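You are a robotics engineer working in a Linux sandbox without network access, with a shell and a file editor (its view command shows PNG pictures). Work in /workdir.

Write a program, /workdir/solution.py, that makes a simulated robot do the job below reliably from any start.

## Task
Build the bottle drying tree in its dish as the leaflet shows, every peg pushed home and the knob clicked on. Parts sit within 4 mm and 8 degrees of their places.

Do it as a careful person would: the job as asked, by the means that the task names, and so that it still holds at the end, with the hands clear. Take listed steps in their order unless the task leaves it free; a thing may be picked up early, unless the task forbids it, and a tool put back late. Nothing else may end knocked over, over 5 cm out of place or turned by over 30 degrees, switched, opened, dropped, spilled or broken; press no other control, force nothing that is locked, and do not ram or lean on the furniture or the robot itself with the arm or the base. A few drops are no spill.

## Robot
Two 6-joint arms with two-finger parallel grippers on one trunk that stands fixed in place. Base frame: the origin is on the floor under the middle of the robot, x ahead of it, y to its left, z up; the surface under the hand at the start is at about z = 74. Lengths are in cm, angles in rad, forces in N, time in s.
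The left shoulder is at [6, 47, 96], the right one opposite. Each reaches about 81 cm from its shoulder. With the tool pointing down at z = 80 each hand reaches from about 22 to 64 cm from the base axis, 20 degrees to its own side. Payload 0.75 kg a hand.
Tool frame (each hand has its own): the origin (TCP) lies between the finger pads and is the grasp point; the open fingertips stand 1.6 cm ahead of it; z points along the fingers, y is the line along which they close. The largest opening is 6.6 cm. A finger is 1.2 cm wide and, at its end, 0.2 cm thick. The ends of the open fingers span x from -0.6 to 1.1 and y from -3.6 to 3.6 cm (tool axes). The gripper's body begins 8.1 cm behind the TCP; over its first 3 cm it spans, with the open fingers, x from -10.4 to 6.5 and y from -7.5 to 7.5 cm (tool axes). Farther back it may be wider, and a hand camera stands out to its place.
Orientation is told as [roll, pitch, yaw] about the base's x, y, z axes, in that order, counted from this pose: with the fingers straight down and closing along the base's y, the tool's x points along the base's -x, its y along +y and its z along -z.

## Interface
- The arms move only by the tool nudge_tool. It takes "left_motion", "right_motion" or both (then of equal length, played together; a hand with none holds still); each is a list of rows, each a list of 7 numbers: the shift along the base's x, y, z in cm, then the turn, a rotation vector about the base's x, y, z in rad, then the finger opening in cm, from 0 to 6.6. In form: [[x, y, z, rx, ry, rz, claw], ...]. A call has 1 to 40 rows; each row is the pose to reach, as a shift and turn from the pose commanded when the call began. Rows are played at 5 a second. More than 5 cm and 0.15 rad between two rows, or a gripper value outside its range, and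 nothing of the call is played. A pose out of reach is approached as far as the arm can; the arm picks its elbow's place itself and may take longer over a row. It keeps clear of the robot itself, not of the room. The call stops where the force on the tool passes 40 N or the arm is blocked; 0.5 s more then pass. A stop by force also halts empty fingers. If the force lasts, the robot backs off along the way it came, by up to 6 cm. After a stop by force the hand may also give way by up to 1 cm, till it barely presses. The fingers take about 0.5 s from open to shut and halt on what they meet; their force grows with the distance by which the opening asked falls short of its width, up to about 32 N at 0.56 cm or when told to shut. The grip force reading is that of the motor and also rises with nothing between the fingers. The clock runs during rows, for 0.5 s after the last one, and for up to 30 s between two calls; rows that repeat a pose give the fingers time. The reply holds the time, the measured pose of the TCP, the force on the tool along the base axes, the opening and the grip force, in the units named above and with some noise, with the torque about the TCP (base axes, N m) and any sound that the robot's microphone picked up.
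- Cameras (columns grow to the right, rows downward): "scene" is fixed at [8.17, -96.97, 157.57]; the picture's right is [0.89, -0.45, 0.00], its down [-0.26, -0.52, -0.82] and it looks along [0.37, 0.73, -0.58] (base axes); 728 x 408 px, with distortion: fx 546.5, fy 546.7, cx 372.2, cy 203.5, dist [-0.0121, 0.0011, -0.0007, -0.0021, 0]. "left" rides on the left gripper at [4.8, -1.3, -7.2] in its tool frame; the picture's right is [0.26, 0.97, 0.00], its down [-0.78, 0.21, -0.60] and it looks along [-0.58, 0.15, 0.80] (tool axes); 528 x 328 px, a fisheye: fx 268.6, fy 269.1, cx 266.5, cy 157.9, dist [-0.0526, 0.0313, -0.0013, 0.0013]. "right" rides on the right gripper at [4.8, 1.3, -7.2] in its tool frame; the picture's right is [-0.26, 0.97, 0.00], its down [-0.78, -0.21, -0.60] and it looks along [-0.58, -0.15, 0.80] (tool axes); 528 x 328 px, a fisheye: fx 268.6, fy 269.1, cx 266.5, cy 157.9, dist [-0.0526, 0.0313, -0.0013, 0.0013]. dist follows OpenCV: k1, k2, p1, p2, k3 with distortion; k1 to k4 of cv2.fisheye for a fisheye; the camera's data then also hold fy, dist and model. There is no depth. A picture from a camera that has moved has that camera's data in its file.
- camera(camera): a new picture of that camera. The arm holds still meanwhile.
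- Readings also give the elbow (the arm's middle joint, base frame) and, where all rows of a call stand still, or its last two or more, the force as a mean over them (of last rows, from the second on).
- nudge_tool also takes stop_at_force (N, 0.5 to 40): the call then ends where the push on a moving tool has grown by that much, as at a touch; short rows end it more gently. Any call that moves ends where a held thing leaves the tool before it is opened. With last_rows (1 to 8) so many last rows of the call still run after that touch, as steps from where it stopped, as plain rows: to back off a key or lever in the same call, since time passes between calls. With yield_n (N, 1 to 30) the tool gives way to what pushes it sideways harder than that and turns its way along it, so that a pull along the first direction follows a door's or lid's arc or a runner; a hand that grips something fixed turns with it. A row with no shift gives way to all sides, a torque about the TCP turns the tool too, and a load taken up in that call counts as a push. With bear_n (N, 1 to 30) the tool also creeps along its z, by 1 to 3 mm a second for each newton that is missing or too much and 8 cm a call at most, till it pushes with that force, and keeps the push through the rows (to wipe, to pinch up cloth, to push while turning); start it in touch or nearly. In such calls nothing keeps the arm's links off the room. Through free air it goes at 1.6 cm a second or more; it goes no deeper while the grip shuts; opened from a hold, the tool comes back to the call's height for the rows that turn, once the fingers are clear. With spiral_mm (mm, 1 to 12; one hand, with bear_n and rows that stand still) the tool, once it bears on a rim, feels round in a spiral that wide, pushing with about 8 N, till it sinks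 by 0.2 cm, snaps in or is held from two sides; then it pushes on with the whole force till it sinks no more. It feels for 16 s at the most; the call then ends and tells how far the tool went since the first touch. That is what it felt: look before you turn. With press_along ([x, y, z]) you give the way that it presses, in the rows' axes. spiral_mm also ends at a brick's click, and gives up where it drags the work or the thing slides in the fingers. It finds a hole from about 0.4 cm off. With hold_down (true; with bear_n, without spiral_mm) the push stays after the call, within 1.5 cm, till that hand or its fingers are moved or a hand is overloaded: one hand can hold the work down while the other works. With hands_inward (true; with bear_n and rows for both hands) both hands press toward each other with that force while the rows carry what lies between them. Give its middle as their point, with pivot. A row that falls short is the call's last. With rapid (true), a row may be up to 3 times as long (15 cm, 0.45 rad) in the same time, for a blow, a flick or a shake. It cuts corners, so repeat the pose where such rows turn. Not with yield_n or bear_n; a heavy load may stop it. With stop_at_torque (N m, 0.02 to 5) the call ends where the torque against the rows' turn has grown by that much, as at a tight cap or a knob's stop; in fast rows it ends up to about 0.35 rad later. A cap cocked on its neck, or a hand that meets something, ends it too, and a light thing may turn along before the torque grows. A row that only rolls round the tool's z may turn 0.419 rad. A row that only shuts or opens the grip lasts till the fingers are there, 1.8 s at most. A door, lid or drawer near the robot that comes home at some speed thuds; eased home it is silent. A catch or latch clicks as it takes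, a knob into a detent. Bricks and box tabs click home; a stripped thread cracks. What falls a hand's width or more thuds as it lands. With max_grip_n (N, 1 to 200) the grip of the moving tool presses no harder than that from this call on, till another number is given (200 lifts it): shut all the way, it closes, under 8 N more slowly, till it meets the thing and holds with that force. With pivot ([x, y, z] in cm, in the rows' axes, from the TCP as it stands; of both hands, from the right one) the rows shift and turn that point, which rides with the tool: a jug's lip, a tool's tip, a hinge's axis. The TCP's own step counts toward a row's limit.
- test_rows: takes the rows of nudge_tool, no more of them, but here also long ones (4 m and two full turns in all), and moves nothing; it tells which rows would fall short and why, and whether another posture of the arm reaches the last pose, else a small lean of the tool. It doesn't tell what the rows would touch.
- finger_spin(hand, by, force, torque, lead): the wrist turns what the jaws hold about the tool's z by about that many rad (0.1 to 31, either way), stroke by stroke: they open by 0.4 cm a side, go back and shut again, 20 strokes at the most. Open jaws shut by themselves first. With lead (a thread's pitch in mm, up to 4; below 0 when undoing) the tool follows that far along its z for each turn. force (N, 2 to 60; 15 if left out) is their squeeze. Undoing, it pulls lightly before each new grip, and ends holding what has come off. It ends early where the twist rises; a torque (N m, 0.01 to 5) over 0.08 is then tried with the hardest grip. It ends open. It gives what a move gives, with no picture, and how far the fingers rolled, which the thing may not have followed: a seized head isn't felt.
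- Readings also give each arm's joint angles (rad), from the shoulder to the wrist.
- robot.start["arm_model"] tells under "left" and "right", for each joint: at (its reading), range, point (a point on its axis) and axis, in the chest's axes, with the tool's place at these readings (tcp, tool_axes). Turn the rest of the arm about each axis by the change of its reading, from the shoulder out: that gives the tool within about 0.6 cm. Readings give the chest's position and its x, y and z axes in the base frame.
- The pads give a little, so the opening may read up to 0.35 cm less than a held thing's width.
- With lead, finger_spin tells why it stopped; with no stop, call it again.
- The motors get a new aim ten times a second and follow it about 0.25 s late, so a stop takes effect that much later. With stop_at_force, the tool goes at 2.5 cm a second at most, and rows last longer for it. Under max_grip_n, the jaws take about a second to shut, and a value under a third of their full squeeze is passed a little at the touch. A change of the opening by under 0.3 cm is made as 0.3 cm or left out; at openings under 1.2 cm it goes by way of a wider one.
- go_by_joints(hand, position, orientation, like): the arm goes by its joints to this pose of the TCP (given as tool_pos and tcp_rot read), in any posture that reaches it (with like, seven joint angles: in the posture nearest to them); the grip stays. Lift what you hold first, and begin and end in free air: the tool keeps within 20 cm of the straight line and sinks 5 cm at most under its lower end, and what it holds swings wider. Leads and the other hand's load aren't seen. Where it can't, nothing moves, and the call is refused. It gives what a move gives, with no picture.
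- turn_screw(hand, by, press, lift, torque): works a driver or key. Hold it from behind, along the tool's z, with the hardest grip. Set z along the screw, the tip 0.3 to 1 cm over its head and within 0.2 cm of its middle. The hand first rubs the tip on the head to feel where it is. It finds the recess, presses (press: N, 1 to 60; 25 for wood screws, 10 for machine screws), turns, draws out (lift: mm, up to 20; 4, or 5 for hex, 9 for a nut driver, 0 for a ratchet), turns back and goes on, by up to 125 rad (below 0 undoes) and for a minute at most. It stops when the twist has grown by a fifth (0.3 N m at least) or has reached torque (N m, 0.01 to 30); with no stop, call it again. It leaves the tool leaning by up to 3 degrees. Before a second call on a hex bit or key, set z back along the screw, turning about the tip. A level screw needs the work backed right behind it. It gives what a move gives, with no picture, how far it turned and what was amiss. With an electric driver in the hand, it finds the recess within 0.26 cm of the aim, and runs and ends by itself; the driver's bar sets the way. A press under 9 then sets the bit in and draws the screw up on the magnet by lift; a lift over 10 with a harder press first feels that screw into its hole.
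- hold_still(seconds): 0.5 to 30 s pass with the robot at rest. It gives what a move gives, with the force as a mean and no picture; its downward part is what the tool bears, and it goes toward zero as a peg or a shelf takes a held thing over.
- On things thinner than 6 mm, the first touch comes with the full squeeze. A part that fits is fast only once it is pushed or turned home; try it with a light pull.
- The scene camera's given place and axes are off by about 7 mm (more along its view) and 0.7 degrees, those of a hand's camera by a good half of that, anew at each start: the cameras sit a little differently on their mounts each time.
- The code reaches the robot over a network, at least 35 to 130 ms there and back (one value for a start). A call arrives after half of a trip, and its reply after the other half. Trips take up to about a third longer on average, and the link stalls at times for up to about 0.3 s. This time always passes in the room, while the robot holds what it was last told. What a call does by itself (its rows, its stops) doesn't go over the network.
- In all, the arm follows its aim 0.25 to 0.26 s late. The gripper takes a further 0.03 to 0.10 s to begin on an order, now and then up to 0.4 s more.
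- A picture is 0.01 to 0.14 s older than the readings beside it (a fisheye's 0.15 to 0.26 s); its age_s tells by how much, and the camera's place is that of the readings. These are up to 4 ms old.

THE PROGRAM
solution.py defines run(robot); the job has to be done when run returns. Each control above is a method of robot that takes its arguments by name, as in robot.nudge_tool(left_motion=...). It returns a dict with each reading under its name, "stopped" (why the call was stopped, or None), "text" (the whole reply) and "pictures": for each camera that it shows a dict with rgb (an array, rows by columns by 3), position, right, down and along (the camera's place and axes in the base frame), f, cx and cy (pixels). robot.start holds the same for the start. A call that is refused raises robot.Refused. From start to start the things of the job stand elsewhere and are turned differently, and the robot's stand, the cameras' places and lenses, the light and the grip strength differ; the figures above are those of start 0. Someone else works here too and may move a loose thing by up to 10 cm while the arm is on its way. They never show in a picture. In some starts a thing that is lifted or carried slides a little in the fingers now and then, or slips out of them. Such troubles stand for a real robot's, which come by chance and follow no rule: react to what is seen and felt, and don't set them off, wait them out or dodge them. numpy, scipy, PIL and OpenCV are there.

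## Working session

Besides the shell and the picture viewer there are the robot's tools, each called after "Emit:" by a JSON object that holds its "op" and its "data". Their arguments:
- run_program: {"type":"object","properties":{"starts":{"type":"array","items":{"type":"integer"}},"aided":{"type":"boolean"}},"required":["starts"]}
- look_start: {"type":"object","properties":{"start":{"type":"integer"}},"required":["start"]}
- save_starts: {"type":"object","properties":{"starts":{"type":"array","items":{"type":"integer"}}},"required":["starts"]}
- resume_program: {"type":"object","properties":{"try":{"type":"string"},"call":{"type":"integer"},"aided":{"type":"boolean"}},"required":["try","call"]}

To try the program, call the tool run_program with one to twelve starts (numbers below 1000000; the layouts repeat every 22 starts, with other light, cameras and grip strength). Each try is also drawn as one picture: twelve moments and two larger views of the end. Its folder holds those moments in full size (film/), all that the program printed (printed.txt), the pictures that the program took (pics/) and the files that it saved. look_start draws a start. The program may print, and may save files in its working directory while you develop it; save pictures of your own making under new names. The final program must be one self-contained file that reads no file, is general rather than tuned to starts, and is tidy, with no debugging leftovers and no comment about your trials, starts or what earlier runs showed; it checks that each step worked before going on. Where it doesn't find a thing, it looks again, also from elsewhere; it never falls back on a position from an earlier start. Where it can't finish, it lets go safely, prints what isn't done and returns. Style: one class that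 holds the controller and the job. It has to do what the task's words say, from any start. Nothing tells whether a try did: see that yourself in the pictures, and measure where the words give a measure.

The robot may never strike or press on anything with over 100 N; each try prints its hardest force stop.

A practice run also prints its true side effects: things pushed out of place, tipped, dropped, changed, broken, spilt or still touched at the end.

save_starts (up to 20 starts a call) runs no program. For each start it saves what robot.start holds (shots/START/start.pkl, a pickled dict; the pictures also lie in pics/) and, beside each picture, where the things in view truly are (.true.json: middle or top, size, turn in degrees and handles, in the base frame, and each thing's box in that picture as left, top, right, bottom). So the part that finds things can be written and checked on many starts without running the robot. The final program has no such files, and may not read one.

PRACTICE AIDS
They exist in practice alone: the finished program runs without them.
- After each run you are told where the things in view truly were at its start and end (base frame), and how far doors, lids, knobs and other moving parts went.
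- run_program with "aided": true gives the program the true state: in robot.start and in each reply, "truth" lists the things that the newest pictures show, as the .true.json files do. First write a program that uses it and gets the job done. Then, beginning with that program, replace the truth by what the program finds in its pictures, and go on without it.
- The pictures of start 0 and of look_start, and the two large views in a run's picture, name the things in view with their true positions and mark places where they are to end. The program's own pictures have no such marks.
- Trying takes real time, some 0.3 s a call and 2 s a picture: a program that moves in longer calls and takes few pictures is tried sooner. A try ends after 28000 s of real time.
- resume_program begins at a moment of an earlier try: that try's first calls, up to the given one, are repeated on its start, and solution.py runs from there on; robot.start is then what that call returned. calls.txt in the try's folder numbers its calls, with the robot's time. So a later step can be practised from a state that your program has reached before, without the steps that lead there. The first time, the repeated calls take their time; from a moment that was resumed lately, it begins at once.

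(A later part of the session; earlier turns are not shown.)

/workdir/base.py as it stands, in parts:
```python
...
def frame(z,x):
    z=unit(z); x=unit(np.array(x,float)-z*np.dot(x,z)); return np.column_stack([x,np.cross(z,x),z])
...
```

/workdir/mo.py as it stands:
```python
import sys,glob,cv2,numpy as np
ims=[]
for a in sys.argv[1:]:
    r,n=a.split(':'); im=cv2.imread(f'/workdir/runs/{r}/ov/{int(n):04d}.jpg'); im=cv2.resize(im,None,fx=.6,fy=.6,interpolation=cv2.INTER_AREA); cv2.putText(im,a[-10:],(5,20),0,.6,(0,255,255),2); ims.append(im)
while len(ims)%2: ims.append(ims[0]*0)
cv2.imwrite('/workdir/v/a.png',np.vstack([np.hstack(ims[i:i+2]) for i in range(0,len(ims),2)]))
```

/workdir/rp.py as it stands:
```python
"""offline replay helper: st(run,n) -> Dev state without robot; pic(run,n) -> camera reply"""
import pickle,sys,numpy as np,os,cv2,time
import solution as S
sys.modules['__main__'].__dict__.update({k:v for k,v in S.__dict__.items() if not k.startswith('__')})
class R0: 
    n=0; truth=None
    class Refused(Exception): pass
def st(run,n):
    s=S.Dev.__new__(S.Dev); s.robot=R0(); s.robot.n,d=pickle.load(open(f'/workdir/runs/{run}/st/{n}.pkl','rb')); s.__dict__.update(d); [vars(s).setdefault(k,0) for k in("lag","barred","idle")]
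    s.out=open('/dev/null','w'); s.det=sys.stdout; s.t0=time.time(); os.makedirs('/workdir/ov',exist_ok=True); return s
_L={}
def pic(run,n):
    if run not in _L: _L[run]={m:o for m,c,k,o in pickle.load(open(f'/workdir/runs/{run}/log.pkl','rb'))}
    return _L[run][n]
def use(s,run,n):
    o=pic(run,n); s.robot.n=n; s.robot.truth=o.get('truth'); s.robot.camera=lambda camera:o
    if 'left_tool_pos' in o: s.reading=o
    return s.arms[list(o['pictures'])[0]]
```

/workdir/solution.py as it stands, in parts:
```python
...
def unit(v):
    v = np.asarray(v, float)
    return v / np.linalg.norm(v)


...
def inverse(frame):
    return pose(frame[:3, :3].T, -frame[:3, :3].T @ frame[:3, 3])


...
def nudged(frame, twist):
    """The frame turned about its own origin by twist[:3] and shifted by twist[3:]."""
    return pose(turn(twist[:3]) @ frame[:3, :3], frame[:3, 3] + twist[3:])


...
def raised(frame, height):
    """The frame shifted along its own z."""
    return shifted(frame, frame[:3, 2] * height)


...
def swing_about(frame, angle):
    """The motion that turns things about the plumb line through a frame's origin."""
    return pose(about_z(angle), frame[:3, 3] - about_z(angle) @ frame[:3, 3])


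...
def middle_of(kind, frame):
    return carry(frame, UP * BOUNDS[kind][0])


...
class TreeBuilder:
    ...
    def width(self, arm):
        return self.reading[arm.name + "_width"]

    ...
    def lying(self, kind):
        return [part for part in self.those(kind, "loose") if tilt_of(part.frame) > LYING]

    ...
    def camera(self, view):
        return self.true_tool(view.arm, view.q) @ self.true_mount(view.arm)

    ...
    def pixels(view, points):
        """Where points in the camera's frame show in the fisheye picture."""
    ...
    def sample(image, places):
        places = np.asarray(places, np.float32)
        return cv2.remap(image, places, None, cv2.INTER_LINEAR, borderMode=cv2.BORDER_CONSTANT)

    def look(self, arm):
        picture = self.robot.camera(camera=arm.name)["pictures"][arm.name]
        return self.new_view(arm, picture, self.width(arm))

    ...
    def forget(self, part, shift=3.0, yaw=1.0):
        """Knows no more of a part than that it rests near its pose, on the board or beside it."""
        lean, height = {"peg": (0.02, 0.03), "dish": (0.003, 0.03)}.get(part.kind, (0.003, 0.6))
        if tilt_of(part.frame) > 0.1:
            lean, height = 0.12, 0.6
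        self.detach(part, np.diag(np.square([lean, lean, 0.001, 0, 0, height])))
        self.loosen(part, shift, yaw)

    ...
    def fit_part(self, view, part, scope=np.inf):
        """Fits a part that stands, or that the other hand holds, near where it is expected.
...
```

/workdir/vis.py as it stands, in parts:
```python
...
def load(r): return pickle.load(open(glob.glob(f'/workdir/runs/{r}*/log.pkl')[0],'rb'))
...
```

```bash
cd /workdir; for k in 1 3 8; do echo == $k; cut -c1-170 runs/037_start$k/dev.txt | grep -v "  press\|  leave\|  seat\|assemble@\|move@\|  key\|DOWN\|LOST\|slipped out" | uniq ; done
```

```text
== 1
[55] search: unfound [] dish0(53 10) hub13(56 27) hub14(57 -8) hub15(37 15) cup16(38 -11) knob17(39 1)
[126] DROP peg1 (50 31 87)
[131] search: unfound [] dish0(52 9) hub13(56 27) hub15(37 15) cup16(37 -11) knob17(39 1)
[188] take@188 left peg1 lean 1.57 s3.9 c1.8 (49.8 36.2 76.1)(0.97 0.25 -0.07) T(0.6 0.1 -0.0)
[199] hand_over@197 left peg1 s=4.0 lean 1.57 (30 0 106)
[201] take@197 right peg1 lean 0.35 s6.2 c3.3 (32.2 3.4 106.8)(-0.39 -0.90 -0.22) T(0.5 -0.2 -0.0)
[241]   load right peg1 ['LOAD n196 sh0.81 su3 (-0 4 1)(0.35 0.04 0.06)']
[259]   load right peg1 ['LOAD n151 sh0.77 su10 (0 0 -0)(-0.07 -0.03 -0.31)']
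[395]   !! None thud
[395] DROP peg3 (55 33 93)
[441] search: unfound ['peg3'] dish0(50 8) hub15(37 15) cup16(38 -11) knob17(39 0)
[518] take@518 left peg3 lean 1.57 s3.9 c1.4 (55.4 35.1 76.1)(0.05 0.99 -0.14) T(0.5 0.2 -0.3)
[528]   got l peg3 off (-0.08 0.16 0.31) (-0 -0 0) w 1.04
[530] hand_over@528 left peg3 s=3.8 lean 1.56 (30 -8 100)
[533]   load left peg3 ['LOAD n173 sh0.67 su2 (0 3 0)(0.26 -0.07 -0.49)']
[533] take@528 right peg3 lean 0.35 s6.2 c3.4 (28.9 -5.0 96.4)(0.22 -0.77 0.59) T(0.5 0.1 0.2)
[545] TROUBLE the fingers did not get the peg step/add_pegs/regrip/hand_over/take
[547] hand_over@545 left peg3 s=4.1 lean 1.61 (30 8 100)
[549] take@545 right peg3 lean 0.35 s6.2 c3.7 (32.0 11.9 100.7)(-0.32 -0.92 -0.22) T(0.3 -0.0 0.2)
[561] put_down peg3 (43 -6)
[647] put_down peg11 (43 -7)
[649] DROP peg11 (47 -10 84)
[660] search: unfound [] dish0(49 7) cup16(37 -12) knob17(39 0)
[660] take@650 right peg11 lean 1.57 s3.9 c2.2 (52.6 -16.5 75.9)(-0.53 0.85 -0.09) T(0.7 -0.0 -0.3)
[671] hand_over@669 right peg11 s=4.0 lean 1.59 (30 0 106)
[673] take@669 left peg11 lean 0.35 s6.2 c3.5 (30.1 -2.4 102.3)(0.11 0.62 0.78) T(0.5 -0.2 -0.1)
[719] TROUBLE the tree cannot be turned that way step/add_pegs/turn_tree
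[719] put_down peg11 (47 20)
[922]   !! None snap
[931] END t=1764 real 2681 {} pegs 12 proud max 0.03 z(81.1 86.5 91.9) true yaws -91 -90 135 90 dish moved 3.9 0
== 3
[66] search: unfound [] dish0(51 3) hub13(54 18) hub14(56 -15) hub15(34 7) cup16(46 -13) knob17(37 -16)
[141] DROP peg1 (48 -9 89)
[151] search: unfound [] dish0(49 5) hub13(53 18) hub15(34 7) cup16(46 -13) knob17(37 -16)
[218] take@218 right peg1 lean 1.57 s3.9 c1.5 (46.4 -16.8 75.4)(0.31 -0.94 -0.14) T(0.4 0.3 -0.9)
[229]   got r peg1 off (0.09 0.23 0.51) (-1 0 -0) w 1.04
[231] hand_over@229 right peg1 s=4.0 lean 1.55 (30 -8 106)
[233] take@229 left peg1 lean 0.00 s6.2 c2.8 (30.7 -10.1 103.4)(0.02 0.70 0.71) T(-0.3 0.3 -0.0)
[339] DROP peg7 (42 23 86)
[344] search: unfound [] dish0(48 4) hub15(34 7) cup16(46 -13) knob17(37 -16)
[354] put_down peg7 (45 18)
[442]   !! None thud
[442] DROP peg12 (55 -23 94)
[448] search: unfound [] dish0(48 6) hub15(34 7) cup16(46 -13) knob17(37 -16)
[453]   flipped peg12
[525] take@525 right peg12 lean 1.57 s7.0 c4.2 (46.4 -27.7 75.6)(0.86 -0.50 0.05) T(0.2 -0.0 0.0)
[537] hand_over@535 right peg12 s=7.1 lean 1.55 (30 -8 100)
[539] take@535 left peg12 lean 1.60 s1.0 c8.0 (24.0 -5.0 98.0)(0.89 -0.43 0.16) T(-0.1 0.1 0.0)
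[545] TROUBLE the peg is not where it was step/add_pegs/regrip/hand_over/take/keep_in_sight/expect
[547] hand_over@545 right peg12 s=7.1 lean 1.55 (30 -8 100)
[550] take@545 left peg12 lean 1.60 s1.0 c8.0 (24.1 -4.8 98.2)(0.88 -0.44 0.16) T(-0.1 0.1 0.1)
[562]   load left peg12 ['LOAD n160 sh0.61 su11 (-0 -1 -1)(-0.31 0.02 0.07)']
[562] hand_over@560 left peg12 s=1.3 lean 1.62 (30 0 100)
[565]   load left peg12 ['LOADX n152 sh0.47 su4 (0 0 0)(0.00 0.00 0.00)']
[565] take@560 right peg12 lean 0.00 s4.1 c0.3 (31.1 -0.0 99.9)(-0.84 -0.47 -0.27) T(-0.3 0.3 0.1)
[590]   load right peg12 ['LOADX n175 sh0.43 su16 (0 0 0)(0.00 0.00 0.00)']
[595]   load right peg12 ['LOADX n145 sh0.52 su5 (0 0 0)(0.00 0.00 0.00)']
[613]   load right peg12 ['LOADX n138 sh0.46 su7 (0 0 0)(0.00 0.00 0.00)']
[616]   load right peg12 ['LOADX n157 sh0.43 su5 (0 0 0)(0.00 0.00 0.00)']
[627]   load right peg12 ['LOADX n171 sh0.30 su5 (0 0 0)(0.00 0.00 0.00)']
[641]   load right peg12 ['LOADX n195 sh0.53 su2 (0 0 0)(0.00 0.00 0.00)']
[644]   load right peg12 ['LOAD n191 sh0.61 su1 (0 7 0)(0.83 -0.01 0.12)']
[660]   load right peg12 ['LOAD n172 sh0.77 su6 (-0 8 0)(0.90 0.06 -0.22)']
[679] put_down peg10 (41 -9)
[690] TROUBLE the peg does not go down step/add_pegs/share_pegs/relay/put_down
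[691] put_down peg10 (41 -9)
[711]   got l hub15 off (0.17 0.12 0.32) (-0 0 0) w 1.49
[876]   !! None snap
[885] END t=1653 real 2676 {} pegs 12 proud max 0.26 z(81.1 86.5 91.9) true yaws -93 -92 134 89 dish moved 4.0 -3
== 8
[58] search: unfound [] dish0(47 -8) hub13(51 9) hub14(31 -24) hub15(31 10) cup16(33 -13) knob17(44 -31)
[131] DROP peg5 (45 15 84)
[140] search: unfound [] dish0(47 -8) hub14(31 -24) hub15(31 10) cup16(33 -13) knob17(44 -31)
[194] take@194 left peg5 lean 1.57 s3.9 c1.4 (44.6 16.0 75.9)(-0.04 -1.00 -0.01) T(-0.2 0.5 0.1)
[206] hand_over@204 left peg5 s=3.9 lean 1.58 (30 0 106)
[208] take@204 right peg5 lean 0.00 s6.2 c3.3 (33.3 1.2 106.3)(-0.86 -0.45 -0.23) T(-0.2 0.2 -0.1)
[328] DROP peg8 (46 15 87)
[333] search: unfound [] dish0(47 -7) hub14(31 -24) cup16(33 -13) knob17(44 -31)
[390] take@390 left peg8 lean 1.57 s3.9 c1.7 (46.7 18.0 75.2)(0.57 -0.82 0.01) T(0.3 0.3 -0.5)
[399]   got l peg8 off (0.17 -0.01 0.41) (-0 0 0) w 1.05
[401] hand_over@399 left peg8 s=4.0 lean 1.58 (30 0 106)
[404]   load left peg8 ['LOADX n187 sh0.59 su0 (0 0 0)(0.00 0.00 0.00)']
[404] take@399 right peg8 lean 0.35 s6.2 c3.2 (32.3 3.5 106.9)(-0.36 -0.91 -0.21) T(-0.1 -0.2 -0.1)
[504] put_down peg3 (38 3)
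[507]   !! None thud
[507] DROP peg3 (42 -13 104)
[512] search: unfound [] dish0(47 -7) cup16(33 -13) knob17(44 -31)
[522] put_down peg3 (38 3)
[546]   got l peg3 off (-0.20 0.20 0.52) (-0 -1 0) w 1.05
[585] put_down peg11 (38 3)
[588]   !! None thud
[588] DROP peg11 (49 -27 102)
[593] search: unfound [] dish0(47 -7) cup16(33 -13) knob17(44 -31)
[603] put_down peg11 (38 3)
[644]   got l peg11 off (0.10 0.14 0.31) (-0 0 0) w 1.05
[745]   gone knob17 loose (44 -31)
[745] TROUBLE the knob is not where it was step/add_part/take/keep_in_sight/expect
[750] search: unfound [] dish0(47 -6) knob17(38 -24)
[781]   !! None snap
[790] END t=1459 real 2147 {} pegs 12 proud max 0.07 z(81.1 86.5 91.9) true yaws -85 -85 139 94 dish moved 2.3 4
```

```bash
cd /workdir; awk -F'[][]' '$2>=494 && $2<=548' runs/037_start8/det.txt | cut -c1-230 | grep -v "^ " | head -50; echo; awk -F'[][]' '$2>=528 && $2<=546' runs/037_start1/det.txt | cut -c1-230; echo;  awk -F'[][]' '$2>=668 && $2<=704' runs/037_start3/det.txt | cut -c1-230
```

```text
[494]   see l dish0 n84 sh1.00 r0.0 su1 d0.04 T(0.1 0.3 -0.1)y1 | hub14 n275 sh0.80 r0.0 su2 d0.04 T(-0.0 0.4 0.0)y0 | hub15 n140 sh0.69 r0.0 su4 d0.02 T(0.1 0.4 -0.1)y-0
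[494]   seat hub14(0.00 -0.02 0.08) T(-0.0 0.4 -0.0)y0
[494]   STEP t=900 real 1314
[494]   take@494 right peg3 lean 0.17 s4.1 c0.1 (45.9 -43.0 75.0)(0.00 0.00 1.00) T(0.4 0.2 0.0)
[496]   see r knob17 n38 sh0.97 r1.0 su0 d0.01 
[499]   see r 
[503]   grip [1.05]
[503]     got r peg3 off (-0.05 0.03 -0.02) (0 -0 -0) w 1.05
[504] put_down peg3 (38 3)
[507]   !! None thud
[507] DROP peg3 (42 -13 104)
[508]   grip [0.0]
[508]   LOST peg3 (42 -13 104)
[508] TROUBLE a part slipped out of the fingers step/add_pegs/share_pegs/relay/put_down/travel/through/perform
[508]   STEP t=929 real 1348
[510]   see r dish0 n345 sh0.88 r0.0 su3 d0.08 T(0.2 0.4 -0.1)y1 | hub14 n292 sh0.78 r0.0 su2 d0.02 T(0.0 0.4 -0.0)y0 | hub15 n136 sh0.68 r0.0 su2 d0.03 T(0.2 0.4 -0.1)y-0 | hub13 n135 sh0.74 r0.0 su1 d0.03 T(0.2 0.4 -0.1)y1 | cup
[512]   see r dish0 n241 sh0.92 r0.0 su2 d0.02 T(0.1 0.4 -0.1)y1 | hub14 n35 sh0.71 r0.0 su0 d0.00 T(0.0 0.4 -0.0)y0 | cup16 n139 sh0.96 r0.0 su8 d0.01  | knob17 n58 sh0.78 r1.0 su3 d0.01 
[512] search: unfound [] dish0(47 -7) cup16(33 -13) knob17(44 -31)
[512]   take@508 right peg3 lean 0.17 s4.1 c0.1 (44.5 -21.8 75.0)(-0.01 0.01 1.00) T(0.2 0.2 0.0)
[514]   see r dish0 n263 sh0.94 r0.0 su1 d0.01 T(0.1 0.3 -0.1)y1 | hub13 n34 sh0.74 r0.0 su1 d0.01 T(0.1 0.3 -0.1)y1 | knob17 n67 sh0.94 r1.0 su4 d0.01  | Xpeg7 n44 sh0.00 r0.0 su2 d0.00 
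[517]   see r dish0 n147 sh0.94 r0.0 su3 d0.02 T(0.1 0.4 -0.1)y1 | knob17 n86 sh0.88 r1.0 su4 d0.01 
[521]   grip [1.05]
[521]     got r peg3 off (0.03 -0.02 0.09) (0 0 -0) w 1.05
[522] put_down peg3 (38 3)
[524]   see r LOAD n187 sh0.77 su0 (-0 0 0)(-0.03 0.01 0.03) | dish0 n124 sh0.92 r0.0 su1 d0.01 T(0.1 0.4 -0.1)y1 | hub13 n52 sh0.81 r0.0 su2 d0.02 T(0.1 0.4 -0.1)y1
[533]   STEP t=978 real 1394
[533]   take@533 left peg3 lean 0.00 s4.1 c0.3 (37.7 3.3 75.0)(0.00 0.00 1.00) T(-0.1 0.2 0.0) right peg4 lean 0.50 s4.1 c0.9 (37.4 -43.3 75.0)(-0.00 0.00 1.00) T(0.4 0.2 0.0)
[536]   see l dish0 n63 sh0.95 r0.0 su1 d0.01 T(0.1 0.4 -0.1)y1
[538]   see r knob17 n41 sh0.85 r1.0 su1 d0.00 
[541]   see l dish0 n65 sh1.00 r0.0 su0 d0.01 T(0.1 0.3 -0.1)y1
[542]   see r dish0 n170 sh0.84 r0.0 su2 d0.00 T(0.1 0.3 -0.1)y1
[546]   grip [1.05, 1.05]
[546]   got l peg3 off (-0.20 0.20 0.52) (-0 -1 0) w 1.05
[546]     got r peg4 off (-0.01 0.12 -0.01) (-0 -0 -0) w 1.05
[546]   STEP t=1004 real 1417
[547] assemble@546 l peg3 c0.0 r peg4 c0.6 t=1005

[528]   grip [1.04]
[528]   got l peg3 off (-0.08 0.16 0.31) (-0 -0 0) w 1.04
[528]   STEP t=970 real 1445
[528]   DOWN ['peg(55.2 39.0 75.8) t93 y174']
[530]   see l LOAD n193 sh0.65 su1 (-0 -0 -1)(0.01 -0.01 0.00)
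[530] hand_over@528 left peg3 s=3.8 lean 1.56 (30 -8 100)
[533]   load left peg3 ['LOAD n173 sh0.67 su2 (0 3 0)(0.26 -0.07 -0.49)']
[533]   see l LOAD n173 sh0.67 su2 (0 3 0)(0.26 -0.07 -0.49)
[533] take@528 right peg3 lean 0.35 s6.2 c3.4 (28.9 -5.0 96.4)(0.22 -0.77 0.59) T(0.5 0.1 0.2)
[535]   see r 
[539]   see r hub15 n219 sh0.81 r0.0 su0 d0.01 T(0.6 -0.1 -0.0)y0 | Xhub13 n42 sh0.45 r0.0 su0 d0.00 
[543]   grip [1.51]
[545] TROUBLE the fingers did not get the peg step/add_pegs/regrip/hand_over/take
[545]   STEP t=1016 real 1503

[669]   see r hub15 n365 sh0.63 r0.0 su1 d0.19 T(-0.3 0.2 -0.1)y-0 | hub13 n67 sh0.64 r0.0 su1 d0.05 T(-0.2 0.2 -0.1)y-0
[669]   seat peg9(-0.00 -0.02 -0.01) peg12(-0.05 -0.04 0.05) 
[669]   STEP t=1238 real 2028
[669]   take@669 left peg10 lean 0.35 s4.1 c0.2 (56.7 37.3 75.0)(-0.00 0.00 1.00) T(-0.4 0.4 0.0)
[671]   see l 
[674]   see l 
[678]   grip [1.04]
[678]     got l peg10 off (0.02 -0.10 -0.03) (0 0 -0) w 1.04
[679] put_down peg10 (41 -9)
[683]   see l LOAD n188 sh0.62 su3 (0 1 -0)(-0.05 -0.00 0.07) | dish0 n233 sh0.89 r0.0 su3 d0.14 T(-0.1 0.2 -0.1)y-0 | hub13 n50 sh0.72 r0.0 su3 d0.02 T(-0.2 0.3 -0.1)y-0 | hub14 n104 sh0.66 r0.0 su1 d0.00 T(-0.3 0.2 -0.1)y0 | kno
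[690] TROUBLE the peg does not go down step/add_pegs/share_pegs/relay/put_down
[690]   STEP t=1287 real 2076
[691] put_down peg10 (41 -9)
[693]   see l LOAD n187 sh0.61 su0 (0 0 -0)(0.01 -0.01 0.00) | dish0 n240 sh0.92 r0.0 su1 d0.01 T(-0.1 0.2 -0.1)y0 | hub13 n52 sh0.77 r0.0 su2 d0.01 T(-0.2 0.3 -0.1)y-0 | hub14 n107 sh0.66 r0.0 su1 d0.01 T(-0.2 0.2 -0.1)y0 | cup16
[702]   STEP t=1310 real 2102
[702]   take@702 left hub15 lean 0.73 s6.8 c0.0 (48.4 5.3 88.3)(-0.01 0.00 1.00) T(-0.3 0.3 -0.1)y-0
[704]   see l hub15 n363 sh0.86 r0.0 su4 d0.04 T(-0.4 0.2 -0.1)y-0
```

```bash
cd /workdir; awk -F'[][]' '$2>=579' runs/037_start3/dev.txt | cut -c1-200 | grep "assemble\|press\|leave\|seat\|END"; awk -F'[][]' '$2>=718 && $2<=790' runs/037_start3/det.txt | cut -c1-250 | tail -32
```

```text
[586] assemble@585 l peg9 c0.1 r peg12 c0.1 t=1066
[610]   press True (0.06 0.14 1.96)(-0.00 0.09 1.93) -> 24N (-0.03 -0.05 -0.54)(-0.02 0.20 1.47)
[623]   press False (0.25 -0.01 -0.34)(0.02 0.08 1.84) -> 3N (0.35 0.17 -0.50)(-0.83 -0.28 -1.20)
[637]   press False (0.29 -0.11 -0.38)(-0.02 0.15 1.88) -> 18N (1.04 -0.31 -0.88)(-1.58 -1.48 -0.99)
[657]   press True (0.55 0.08 -0.16)(0.36 0.21 1.86) -> 18N (0.07 0.00 -0.31)(0.20 0.37 -0.47)
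[660]   leave -0.31 -0.24
[669]   seat peg9(-0.00 -0.02 -0.01) peg12(-0.05 -0.04 0.05) 
[732] assemble@731 l peg11 c0.1 r peg10 c0.2 t=1368
[755]   press True (0.06 0.08 1.74)(-0.03 0.01 1.83) -> 18N (0.04 -0.23 -0.22)(-0.18 0.27 -0.17)
[758]   leave -0.07 -0.05
[762]   seat peg11(-0.02 -0.02 0.04) peg10(-0.01 -0.02 0.20) 
[817] assemble@816 r cup16 c0.3 t=1538
[837]   press True (0.12 0.12 1.73) -> 4N (0.04 -0.02 0.04)
[840]   leave 0.07
[844]   seat cup16(0.01 -0.05 0.07) 
[854] assemble@853 r knob17 c0.0 t=1600
[876]   press True (-0.20 0.16 0.90) -> 18N (-0.34 -0.01 -0.11)
[879]   leave -0.03
[883]   seat knob17(-0.02 0.02 -0.08) 
[885] END t=1653 real 2676 {} pegs 12 proud max 0.26 z(81.1 86.5 91.9) true yaws -93 -92 134 89 dish moved 4.0 -3
[741]   see r LOAD n180 sh0.72 su6 (0 -0 -0)(-0.03 -0.00 0.01) | hub15 n246 sh0.72 r0.0 su3 d0.03 T(-0.3 0.3 -0.1)y-0 | hub13 n157 sh0.64 r0.0 su3 d0.02 T(-0.3 0.3 -0.1)y-0 | Xpeg12 n93 sh0.49 r1.0 su6 d0.00 
[744]   line_up (-0.12 0.18 3.24)(0.07 -0.22 3.35) (-0.10 0.00 2.86)(-0.15 -0.05 2.77) (0.08 0.01 2.35)(-0.10 -0.01 2.37) (0.06 0.08 1.74)(-0.03 0.01 1.83)
[755]   press from (0.06 0.08 1.74)(-0.03 0.01 1.83)
[755]   press True (0.06 0.08 1.74)(-0.03 0.01 1.83) -> 18N (0.04 -0.23 -0.22)(-0.18 0.27 -0.17)
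[757]   see l LOAD n138 sh0.80 su2 (0 -2 0)(-0.18 -0.01 -0.09) | hub15 n173 sh0.83 r0.0 su3 d0.14 T(-0.4 0.3 -0.1)y-0 | hub13 n186 sh0.74 r0.0 su2 d0.03 T(-0.3 0.3 -0.1)y0 | Xpeg12 n33 sh0.42 r1.0 su11 d0.00 
[758]   see r LOAD n145 sh0.86 su6 (0 -1 -0)(-0.10 -0.03 -0.05) | dish0 n33 sh0.85 r0.0 su1 d0.01 T(-0.2 0.3 -0.1)y-1 | hub15 n217 sh0.74 r0.0 su5 d0.06 T(-0.4 0.3 -0.1)y-0 | hub13 n196 sh0.56 r0.0 su3 d0.01 T(-0.3 0.2 -0.1)y0 | Xpeg12 n47 sh0.47 r1.
[758]   leave -0.07 -0.05
[761]   see l hub15 n269 sh0.68 r0.0 su4 d0.12 T(-0.3 0.2 -0.1)y0 | hub13 n134 sh0.58 r0.0 su1 d0.02 T(-0.3 0.3 -0.1)y-1 | Xpeg9 n46 sh0.52 r1.0 su5 d0.00 
[762]   see r dish0 n33 sh0.88 r0.0 su0 d0.01 T(-0.2 0.2 -0.1)y-1 | hub15 n287 sh0.67 r0.0 su3 d0.07 T(-0.3 0.3 -0.1)y0 | hub13 n139 sh0.58 r0.0 su2 d0.02 T(-0.3 0.2 -0.1)y-0 | Xpeg9 n54 sh0.30 r1.0 su2 d0.00 
[762]   seat peg11(-0.02 -0.02 0.04) peg10(-0.01 -0.02 0.20) 
[762]   STEP t=1428 real 2306
[762]   take@762 left hub15 lean 0.65 s6.8 c0.0 (47.7 5.4 88.3)(-0.00 -0.01 1.00) T(-0.3 0.3 -0.1)y0
[765]   see l hub15 n333 sh0.74 r0.0 su3 d0.02 T(-0.3 0.3 -0.1)y0
[768]   see l hub15 n360 sh0.75 r0.0 su2 d0.00 T(-0.3 0.3 -0.1)y0
[772]   grip [1.49]
[772]     got l hub15 off (-0.00 0.09 0.04) (0 0 0) w 1.49
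[773]   mv hand 62.7 z0.32 w 1.49 f (-4 8 -5) true yaws -128 -125/t1/z81.3 105/t2/z86.8 62/t2/z92.2
[774]   mv hand 48.8 z0.09 w 1.49 f (2 -7 2) true yaws -128 -128/t2/z81.2 95/t2/z86.6 48/t2/z92.0
[775]   mv hand 57.6 z0.08 w 1.49 f (-5 6 -1) true yaws -128 -128/t2/z81.2 100/t2/z86.6 57/t2/z92.0
[776]   mv hand 54.3 z0.08 w 1.49 f (3 -7 2) true yaws -128 -128/t3/z81.2 99/t3/z86.6 54/t2/z92.0
[777]   mv hand 54.5 z0.20 w 1.49 f (-1 1 -1) true yaws -128 -128/t4/z81.2 98/t4/z86.6 54/t2/z92.1
[778]   mv hand 54.5 z0.21 w 2.9 f (0 1 0) true yaws -128 -128 98 53
[779]   mv hand 54.7 z3.54 w 2.9 f (-0 -0 -3) true yaws -128 -128 98 53
[780]   see l hub15 n313 sh0.71 r0.0 su5 d0.84 T(-0.3 0.3 -0.1)y0
[780] move@762 l lean 0.6 lead 0 by 54 turned -36 (47.3 4.6) T(-0.3 0.3 -0.1)y0 true yaws -128 -128 98 53
[780]   STEP t=1464 real 2368
[780]   take@780 left hub15 lean 0.35 s6.8 c0.0 (47.2 4.6 88.3)(-0.01 -0.00 1.00) T(-0.3 0.3 -0.1)y0
[782]   see l dish0 n39 sh0.97 r0.0 su1 d0.04 T(-0.3 0.4 -0.1)y2 | hub15 n389 sh0.74 r0.0 su4 d0.04 T(-0.2 0.3 -0.1)y0
[785]   see l dish0 n39 sh0.95 r0.0 su1 d0.04 T(-0.2 0.4 -0.1)y2 | hub15 n446 sh0.74 r0.0 su1 d0.02 T(-0.2 0.3 -0.1)y0 | hub13 n30 sh0.80 r0.0 su1 d0.02 T(-0.3 0.3 -0.1)y0 | Xpeg10 n45 sh0.49 r1.0 su1 d0.00 
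[789]   grip [1.49]
[789]     got l hub15 off (-0.04 0.10 -0.04) (-0 -0 -0) w 1.49
[790]   mv hand 45.4 z0.32 w 1.51 f (-7 7 -8) true yaws -93 -90/z81.2 139/t1/z86.6 96/t1/z92.2
```

```bash
cd /workdir; ls runs/037_start3/ov | awk -F. '$1+0>=525 && $1+0<=670' | tr '\n' ' '; python3 mo.py 037_start3:527 037_start3:537 037_start3:562 037_start3:567 037_start3:590 037_start3:660
```

```text
0525.jpg 0527.jpg 0531.jpg 0537.jpg 0539.jpg 0541.jpg 0544.jpg 0545.jpg 0547.jpg 0550.jpg 0552.jpg 0555.jpg 0562.jpg 0565.jpg 0567.jpg 0570.jpg 0578.jpg 0581.jpg 0588.jpg 0590.jpg 0594.jpg 0595.jpg 0612.jpg 0613.jpg 0616.jpg 0627.jpg 0641.jpg 0644.jpg 0659.jpg 0660.jpg 0663.jpg 0664.jpg 0666.jpg 0669.jpg 
```

View /workdir/v/a.png

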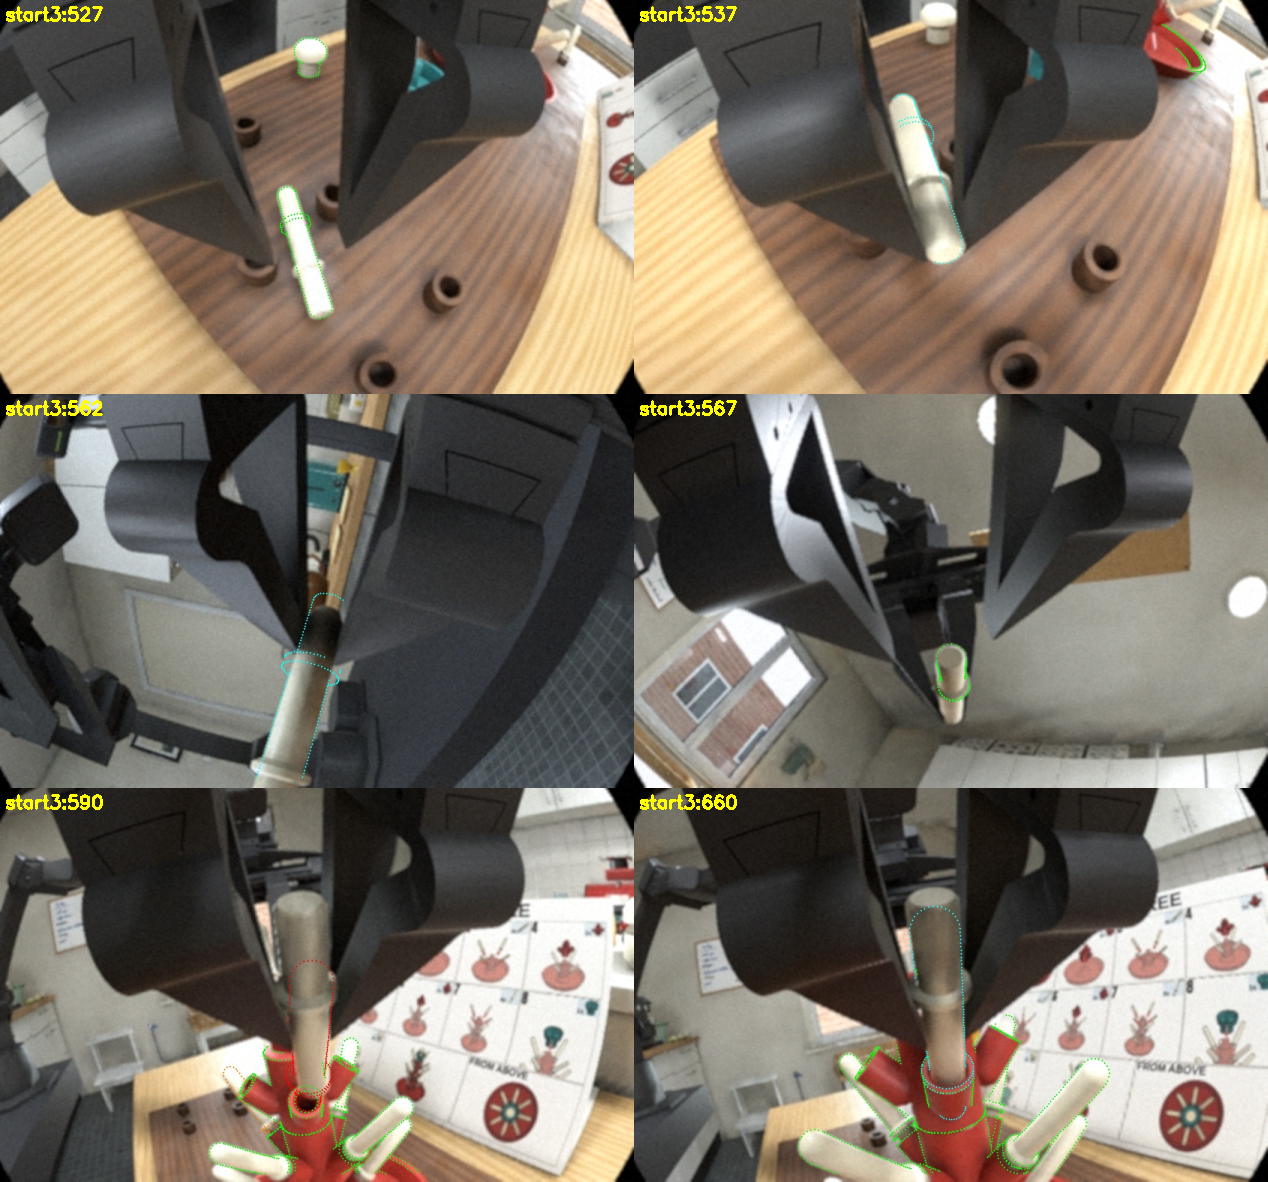

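```bash
cd /workdir
cat > t5.py <<'E'
from rp import *
from solution import *
import glob
D=[]
for run in sys.argv[2:]:
    ns=sorted(int(f[:-4]) for f in os.listdir(f'/workdir/runs/{run}/st'))
    pic(run,[m for m,c,k,o in pickle.load(open(f'/workdir/runs/{run}/log.pkl','rb'))][0])
    import rp
    for n in sorted(rp._L[run]):
        o=rp._L[run][n]; T=[t for t in o.get('truth') or [] if t['name'].endswith('peg') and 70<t['centre'][2]<77.5]
        if not T: continue
        later=[m for m in ns if m>=n]; earlier=[m for m in ns if m<n]
        if not later: continue
        for m in (later[0],earlier[-1]):
            s=st(run,m); s.det=s.out
            P=[p for p in s.lying('peg') if p.frame[2,3]<78 and min(np.linalg.norm(middle_of('peg',p.frame)-t['centre']) for t in T)<1.5]
            if not P: continue
            a=use(s,run,n); 
            if a.load and s.width(a)>2: a.load.part.state='missing'; a.load=None
            v=s.look(a); eye=s.camera(v)[:3,3]
            for p in P:
                if np.linalg.norm(p.frame[:3,3]-eye)>34: continue
                key=(run,tuple(np.round(min(T,key=lambda t:np.linalg.norm(middle_of('peg',p.frame)-t['centre']))['centre'][:2]).astype(int)))
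                if any(d['key']==key and d['n']==n for d in D): continue
                f0=p.frame; out=[]
                for flip in (0,1):
                    p.frame=swing_about(raised(f0,4.1),np.pi)@f0 if flip else f0
                    s.forget(p,0.3,0.2); fit=s.fit_part(v,p)
                    out.append(None if not fit or fit.count<30 else (fit.share,fit.count,nudged(inverse(s.camera(v))@p.frame,fit.twist)))
                p.frame=f0
                if all(out) and max(x[0] for x in out)>.55:
                    D.append(dict(key=key,n=n,fits=out,axis=f0[:3,2],lens={k:x for k,x in v.lens.items()},clear=v.clear>0.99))
pickle.dump(D,open(sys.argv[1],'wb')); print(len(D))
E
(python3 t5.py /tmp/pa.pkl 037_start1 037_start3 037_start5 037_start8 036_start7 & python3 t5.py /tmp/pb.pkl 036_start0 036_start2 036_start4; wait)
```

```text
119
225
```

```bash
cd /workdir; cat > t6.py <<'E'
from rp import *
from solution import *
import collections
D=pickle.load(open('/tmp/pa.pkl','rb'))+pickle.load(open('/tmp/pb.pkl','rb'))
B=TreeBuilder
def ev(d,frame):
    im=cv2.GaussianBlur(d['lens']['rgb'].astype(np.float32),(0,0),.6); pale=np.log(im[...,2]+12); v=Record(lens=d['lens'])
    side=unit(np.cross(frame[:3,2],middle_of('peg',frame)))
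    s=np.arange(-1.1,1.11,.1); out=[]
    for s0 in (2.45,5.75):
        tot=0;w=0
        for sg in (1,-1):
            P=frame[:3,3]+(s0+s)[:,None,None]*frame[:3,2]+sg*np.linspace(.6,.95,6)[None,:,None]*side
            px=B.pixels(v,P); p=B.sample(pale,px).mean(1); ok=B.sample(d['clear'].astype(np.float32),px).min()>.99
            bump=p[6:-6]-np.maximum(p[:-12],p[12:])
            tot=tot+bump*ok; w+=ok
        out.append((tot.max()/max(w,1) if w else np.nan))
    return out
G=collections.defaultdict(list)
for d in D: G[d['key']].append(d)
for k,L in G.items():
    ax=L[-1]['axis']; r=[]
    for d in L:
        sg=np.sign(d['axis']@ax); f=d['fits'][0][2]; a,b=ev(d,f); a2,b2=ev(d,d['fits'][1][2])
        r.append('%d:%+.2f/%+.2f(%+.2f)'%(np.linalg.norm(middle_of('peg',f)),sg*(a-b),sg*(b2-a2),sg*(d['fits'][0][0]-d['fits'][1][0])))
    print(k[0],*k[1],' '.join(r[:3]+r[3:][-6:]))
E
python3 t6.py
```

```text
037_start1 53 37 31:+0.18/+0.18(-0.03) 22:+nan/+nan(+0.13) 20:+0.34/+0.34(+0.17) 16:+nan/+nan(+0.16) 15:+0.58/+0.59(+0.22) 11:+0.60/+0.56(+0.09)
037_start1 55 39 29:+0.48/+0.50(+0.10) 28:+0.37/+0.41(+0.08) 19:+nan/+nan(+0.13) 15:+nan/+nan(+0.26) 15:+0.54/+0.55(+0.20) 11:+0.46/+0.49(+0.08)
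037_start3 47 -21 28:+0.36/+0.38(-0.01) 30:+0.36/+0.37(+0.09) 24:+0.45/+0.45(+0.16) 24:+0.42/+0.41(+0.08) 15:+0.35/+0.34(+0.22) 12:+0.33/-0.01(+0.22)
037_start3 50 -30 27:+nan/+nan(-0.09) 22:-0.14/-0.13(-0.18) 18:+nan/+nan(+0.07) 13:+nan/+nan(+0.12) 18:-0.34/-0.32(-0.05) 13:-0.35/-0.35(-0.12)
037_start5 40 14 29:+0.48/+0.50(+0.09) 23:+0.57/+0.54(+0.20) 31:+0.17/+0.15(+0.24) 30:-0.12/-0.17(+0.20) 24:+0.05/+0.08(+0.25) 16:+0.78/+0.75(+0.21) 12:+0.79/+0.80(+0.13)
037_start5 46 23 29:+0.49/+0.50(+0.14) 24:+0.02/+0.03(+0.10) 23:+nan/+nan(+0.23) 29:+nan/+nan(-0.07) 16:+0.60/+0.61(+0.18) 12:+0.66/+0.69(+0.20)
037_start8 45 11 30:+0.23/+0.25(-0.06) 30:+nan/+nan(-0.07) 22:+0.32/+0.32(+0.08) 22:+nan/+nan(+0.05) 31:+0.16/+0.16(+0.18) 15:+0.77/+0.73(+0.16) 11:+0.71/+0.56(+0.10)
037_start8 49 14 31:+nan/+0.00(+0.14) 23:+nan/+nan(+0.06) 14:+0.55/+0.56(+0.17) 10:+0.46/+0.46(+0.04)
036_start7 50 21 32:+0.27/+0.26(+0.06) 21:+0.68/+0.75(+0.07) 25:+0.24/+0.23(+0.10) 21:+0.16/+0.05(+0.04)
036_start7 52 22 30:+0.36/+0.37(+0.09) 27:+0.01/-0.20(+0.23) 23:+0.22/+0.22(+0.18) 24:+nan/+nan(-0.01) 32:+0.19/+0.16(+0.12) 25:+nan/+nan(+0.25) 15:+0.41/+0.35(+0.25) 15:+0.42/-0.02(+0.24) 11:+0.34/-0.03(+0.25)
036_start7 39 28 28:+0.59/+0.58(+0.07) 32:+0.29/+0.27(+0.06) 35:+nan/+nan(-0.16) 14:+nan/+nan(+0.36) 20:+0.80/+0.81(+0.18) 20:+nan/+nan(+0.24) 17:+nan/+nan(+0.18) 15:+0.54/+0.58(+0.13) 11:+0.49/+0.53(+0.16)
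036_start7 41 20 27:+0.40/+0.40(+0.16) 22:+0.61/+0.61(+0.20) 25:+0.49/+0.49(+0.08) 28:+nan/+nan(+0.12) 36:+0.44/+0.40(+0.05) 29:+0.36/+0.37(+0.19) 30:+0.36/+0.39(+0.18) 15:+0.65/+0.63(+0.10) 11:+0.47/+0.41(+0.15)
036_start0 42 -26 22:+nan/+nan(+0.36)
036_start2 56 32 31:+0.42/+0.46(+0.04) 22:+0.32/+0.31(+0.02) 21:-0.18/-0.18(-0.14) 17:-0.05/-0.16(-0.04) 28:+0.63/-0.41(-0.14) 16:-0.36/-0.36(-0.13) 13:-0.21/-0.24(-0.09)
036_start2 57 31 32:+0.30/+0.19(+0.12) 27:+nan/+nan(+0.24) 32:+0.32/+0.12(+0.11) 26:+nan/+nan(+0.33) 32:+nan/+nan(-0.05) 30:+0.33/+0.32(+0.12) 29:+0.37/+0.34(+0.10) 15:+0.63/+0.65(+0.15) 11:+0.62/+0.62(+0.16)
036_start2 49 25 26:+nan/+0.57(+0.09) 22:+0.84/+0.85(+0.26) 22:+0.64/+0.62(+0.10) 22:+0.85/+0.85(+0.14) 29:+nan/+nan(+0.08) 22:+nan/+nan(-0.01) 22:+0.80/+0.74(+0.21) 15:+0.75/+0.78(+0.20) 11:+0.84/+0.88(+0.20)
036_start4 36 23 24:-0.06/-0.24(+0.02) 24:+nan/+nan(+0.10) 28:+0.03/-0.25(-0.02) 25:+nan/+nan(-0.02)
036_start4 39 24 31:+0.20/+0.08(+0.08) 27:+0.35/+0.67(+0.06) 32:+0.36/+0.38(+0.07) 22:+0.27/+0.26(+0.01) 27:+0.26/+0.64(+0.13) 34:+0.10/-0.06(+0.10) 33:+nan/+nan(+0.06) 30:+0.82/+0.36(+0.20)
036_start4 32 35 23:+0.09/+0.08(+0.27) 22:+0.31/+0.18(+0.20) 31:+0.16/+0.14(+0.22) 22:+0.18/+0.63(+0.57) 29:+nan/+nan(-0.02) 22:+0.31/+0.30(+0.14) 18:+nan/+nan(+0.27) 14:+0.54/+0.11(+0.13) 23:+nan/+nan(+0.26)
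036_start4 42 41 30:+0.47/+0.45(+0.12) 34:+0.01/+0.03(+0.10) 27:+0.65/+0.64(+0.11) 32:+0.46/+0.49(+0.17) 32:+0.62/+0.40(+0.18) 27:+0.70/+0.74(+0.22) 25:+0.57/+0.55(+0.18) 16:+0.15/+0.20(+0.17) 12:+0.16/+0.52(+0.30)
036_start4 37 24 30:+0.25/+0.27(+0.06) 23:+nan/+nan(-0.07) 23:+nan/+nan(-0.12) 33:+0.41/+0.45(+0.16) 34:+0.23/+0.20(+0.09)
036_start4 32 36 27:+nan/+nan(+0.09) 30:+0.72/+0.13(+0.59) 23:+0.10/-0.03(+0.42) 22:+0.34/+0.10(+0.51) 30:+nan/+nan(-0.08)
036_start4 38 24 31:+0.17/+0.20(+0.09) 22:+0.20/+0.26(+0.13) 23:-0.07/-0.03(+0.07) 27:+0.05/-0.01(+0.18) 25:+0.31/+0.32(+0.03) 34:+0.09/+0.04(-0.01) 32:-0.02/-0.08(-0.02) 29:+0.12/+0.50(+0.12) 29:+0.46/+0.38(+0.17)
036_start4 37 31 33:+0.54/+0.61(+0.26) 22:+0.64/+0.70(+0.13) 31:+0.49/+0.52(+0.08) 30:+0.40/+0.41(+0.13) 25:+0.96/+1.03(+0.13) 35:+0.23/+0.25(+0.15) 27:+nan/+0.47(+0.34) 16:+0.32/+0.39(+0.20) 12:+nan/+nan(-0.01)
036_start4 29 30 29:+0.39/+0.41(+0.14) 30:+0.39/+0.37(+0.09) 29:+0.34/+0.38(+0.09) 28:+0.35/+0.38(+0.02) 31:+0.40/+0.38(+0.05) 29:+0.41/+0.45(+0.16) 33:+nan/+nan(+0.27) 16:+0.47/+0.42(+0.19) 12:+0.51/+0.48(+0.21)
036_start4 37 -14 25:+0.50/+0.52(+0.09) 21:+0.37/+0.37(+0.14) 20:+0.36/+0.34(+0.13) 30:+0.41/+0.37(+0.20) 16:+0.49/+0.52(+0.11) 12:+nan/+nan(-0.04) 14:+nan/+nan(+0.07) 20:+0.26/+0.33(+0.23) 16:+0.32/+0.02(+0.28)
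036_start4 31 -14 26:+0.36/+0.35(+0.18) 21:+0.36/+0.37(+0.17) 23:+0.45/+0.43(+0.15) 15:+0.49/+0.21(+0.13) 11:+0.49/+0.34(+0.09)
036_start4 38 -10 28:+0.42/+0.42(+0.21) 21:+0.42/+0.55(+0.12) 27:+0.32/+0.31(+0.13) 27:+0.08/+0.12(-0.07) 19:+nan/+nan(-0.26) 23:+0.40/+0.41(+0.05) 28:+0.24/+0.28(+0.08) 24:+nan/-0.01(+0.09) 24:+nan/-0.00(+0.05)
036_start4 38 -15 27:-0.42/-0.43(-0.12) 26:-0.13/-0.39(+0.11) 32:-0.18/-0.23(-0.11)
```

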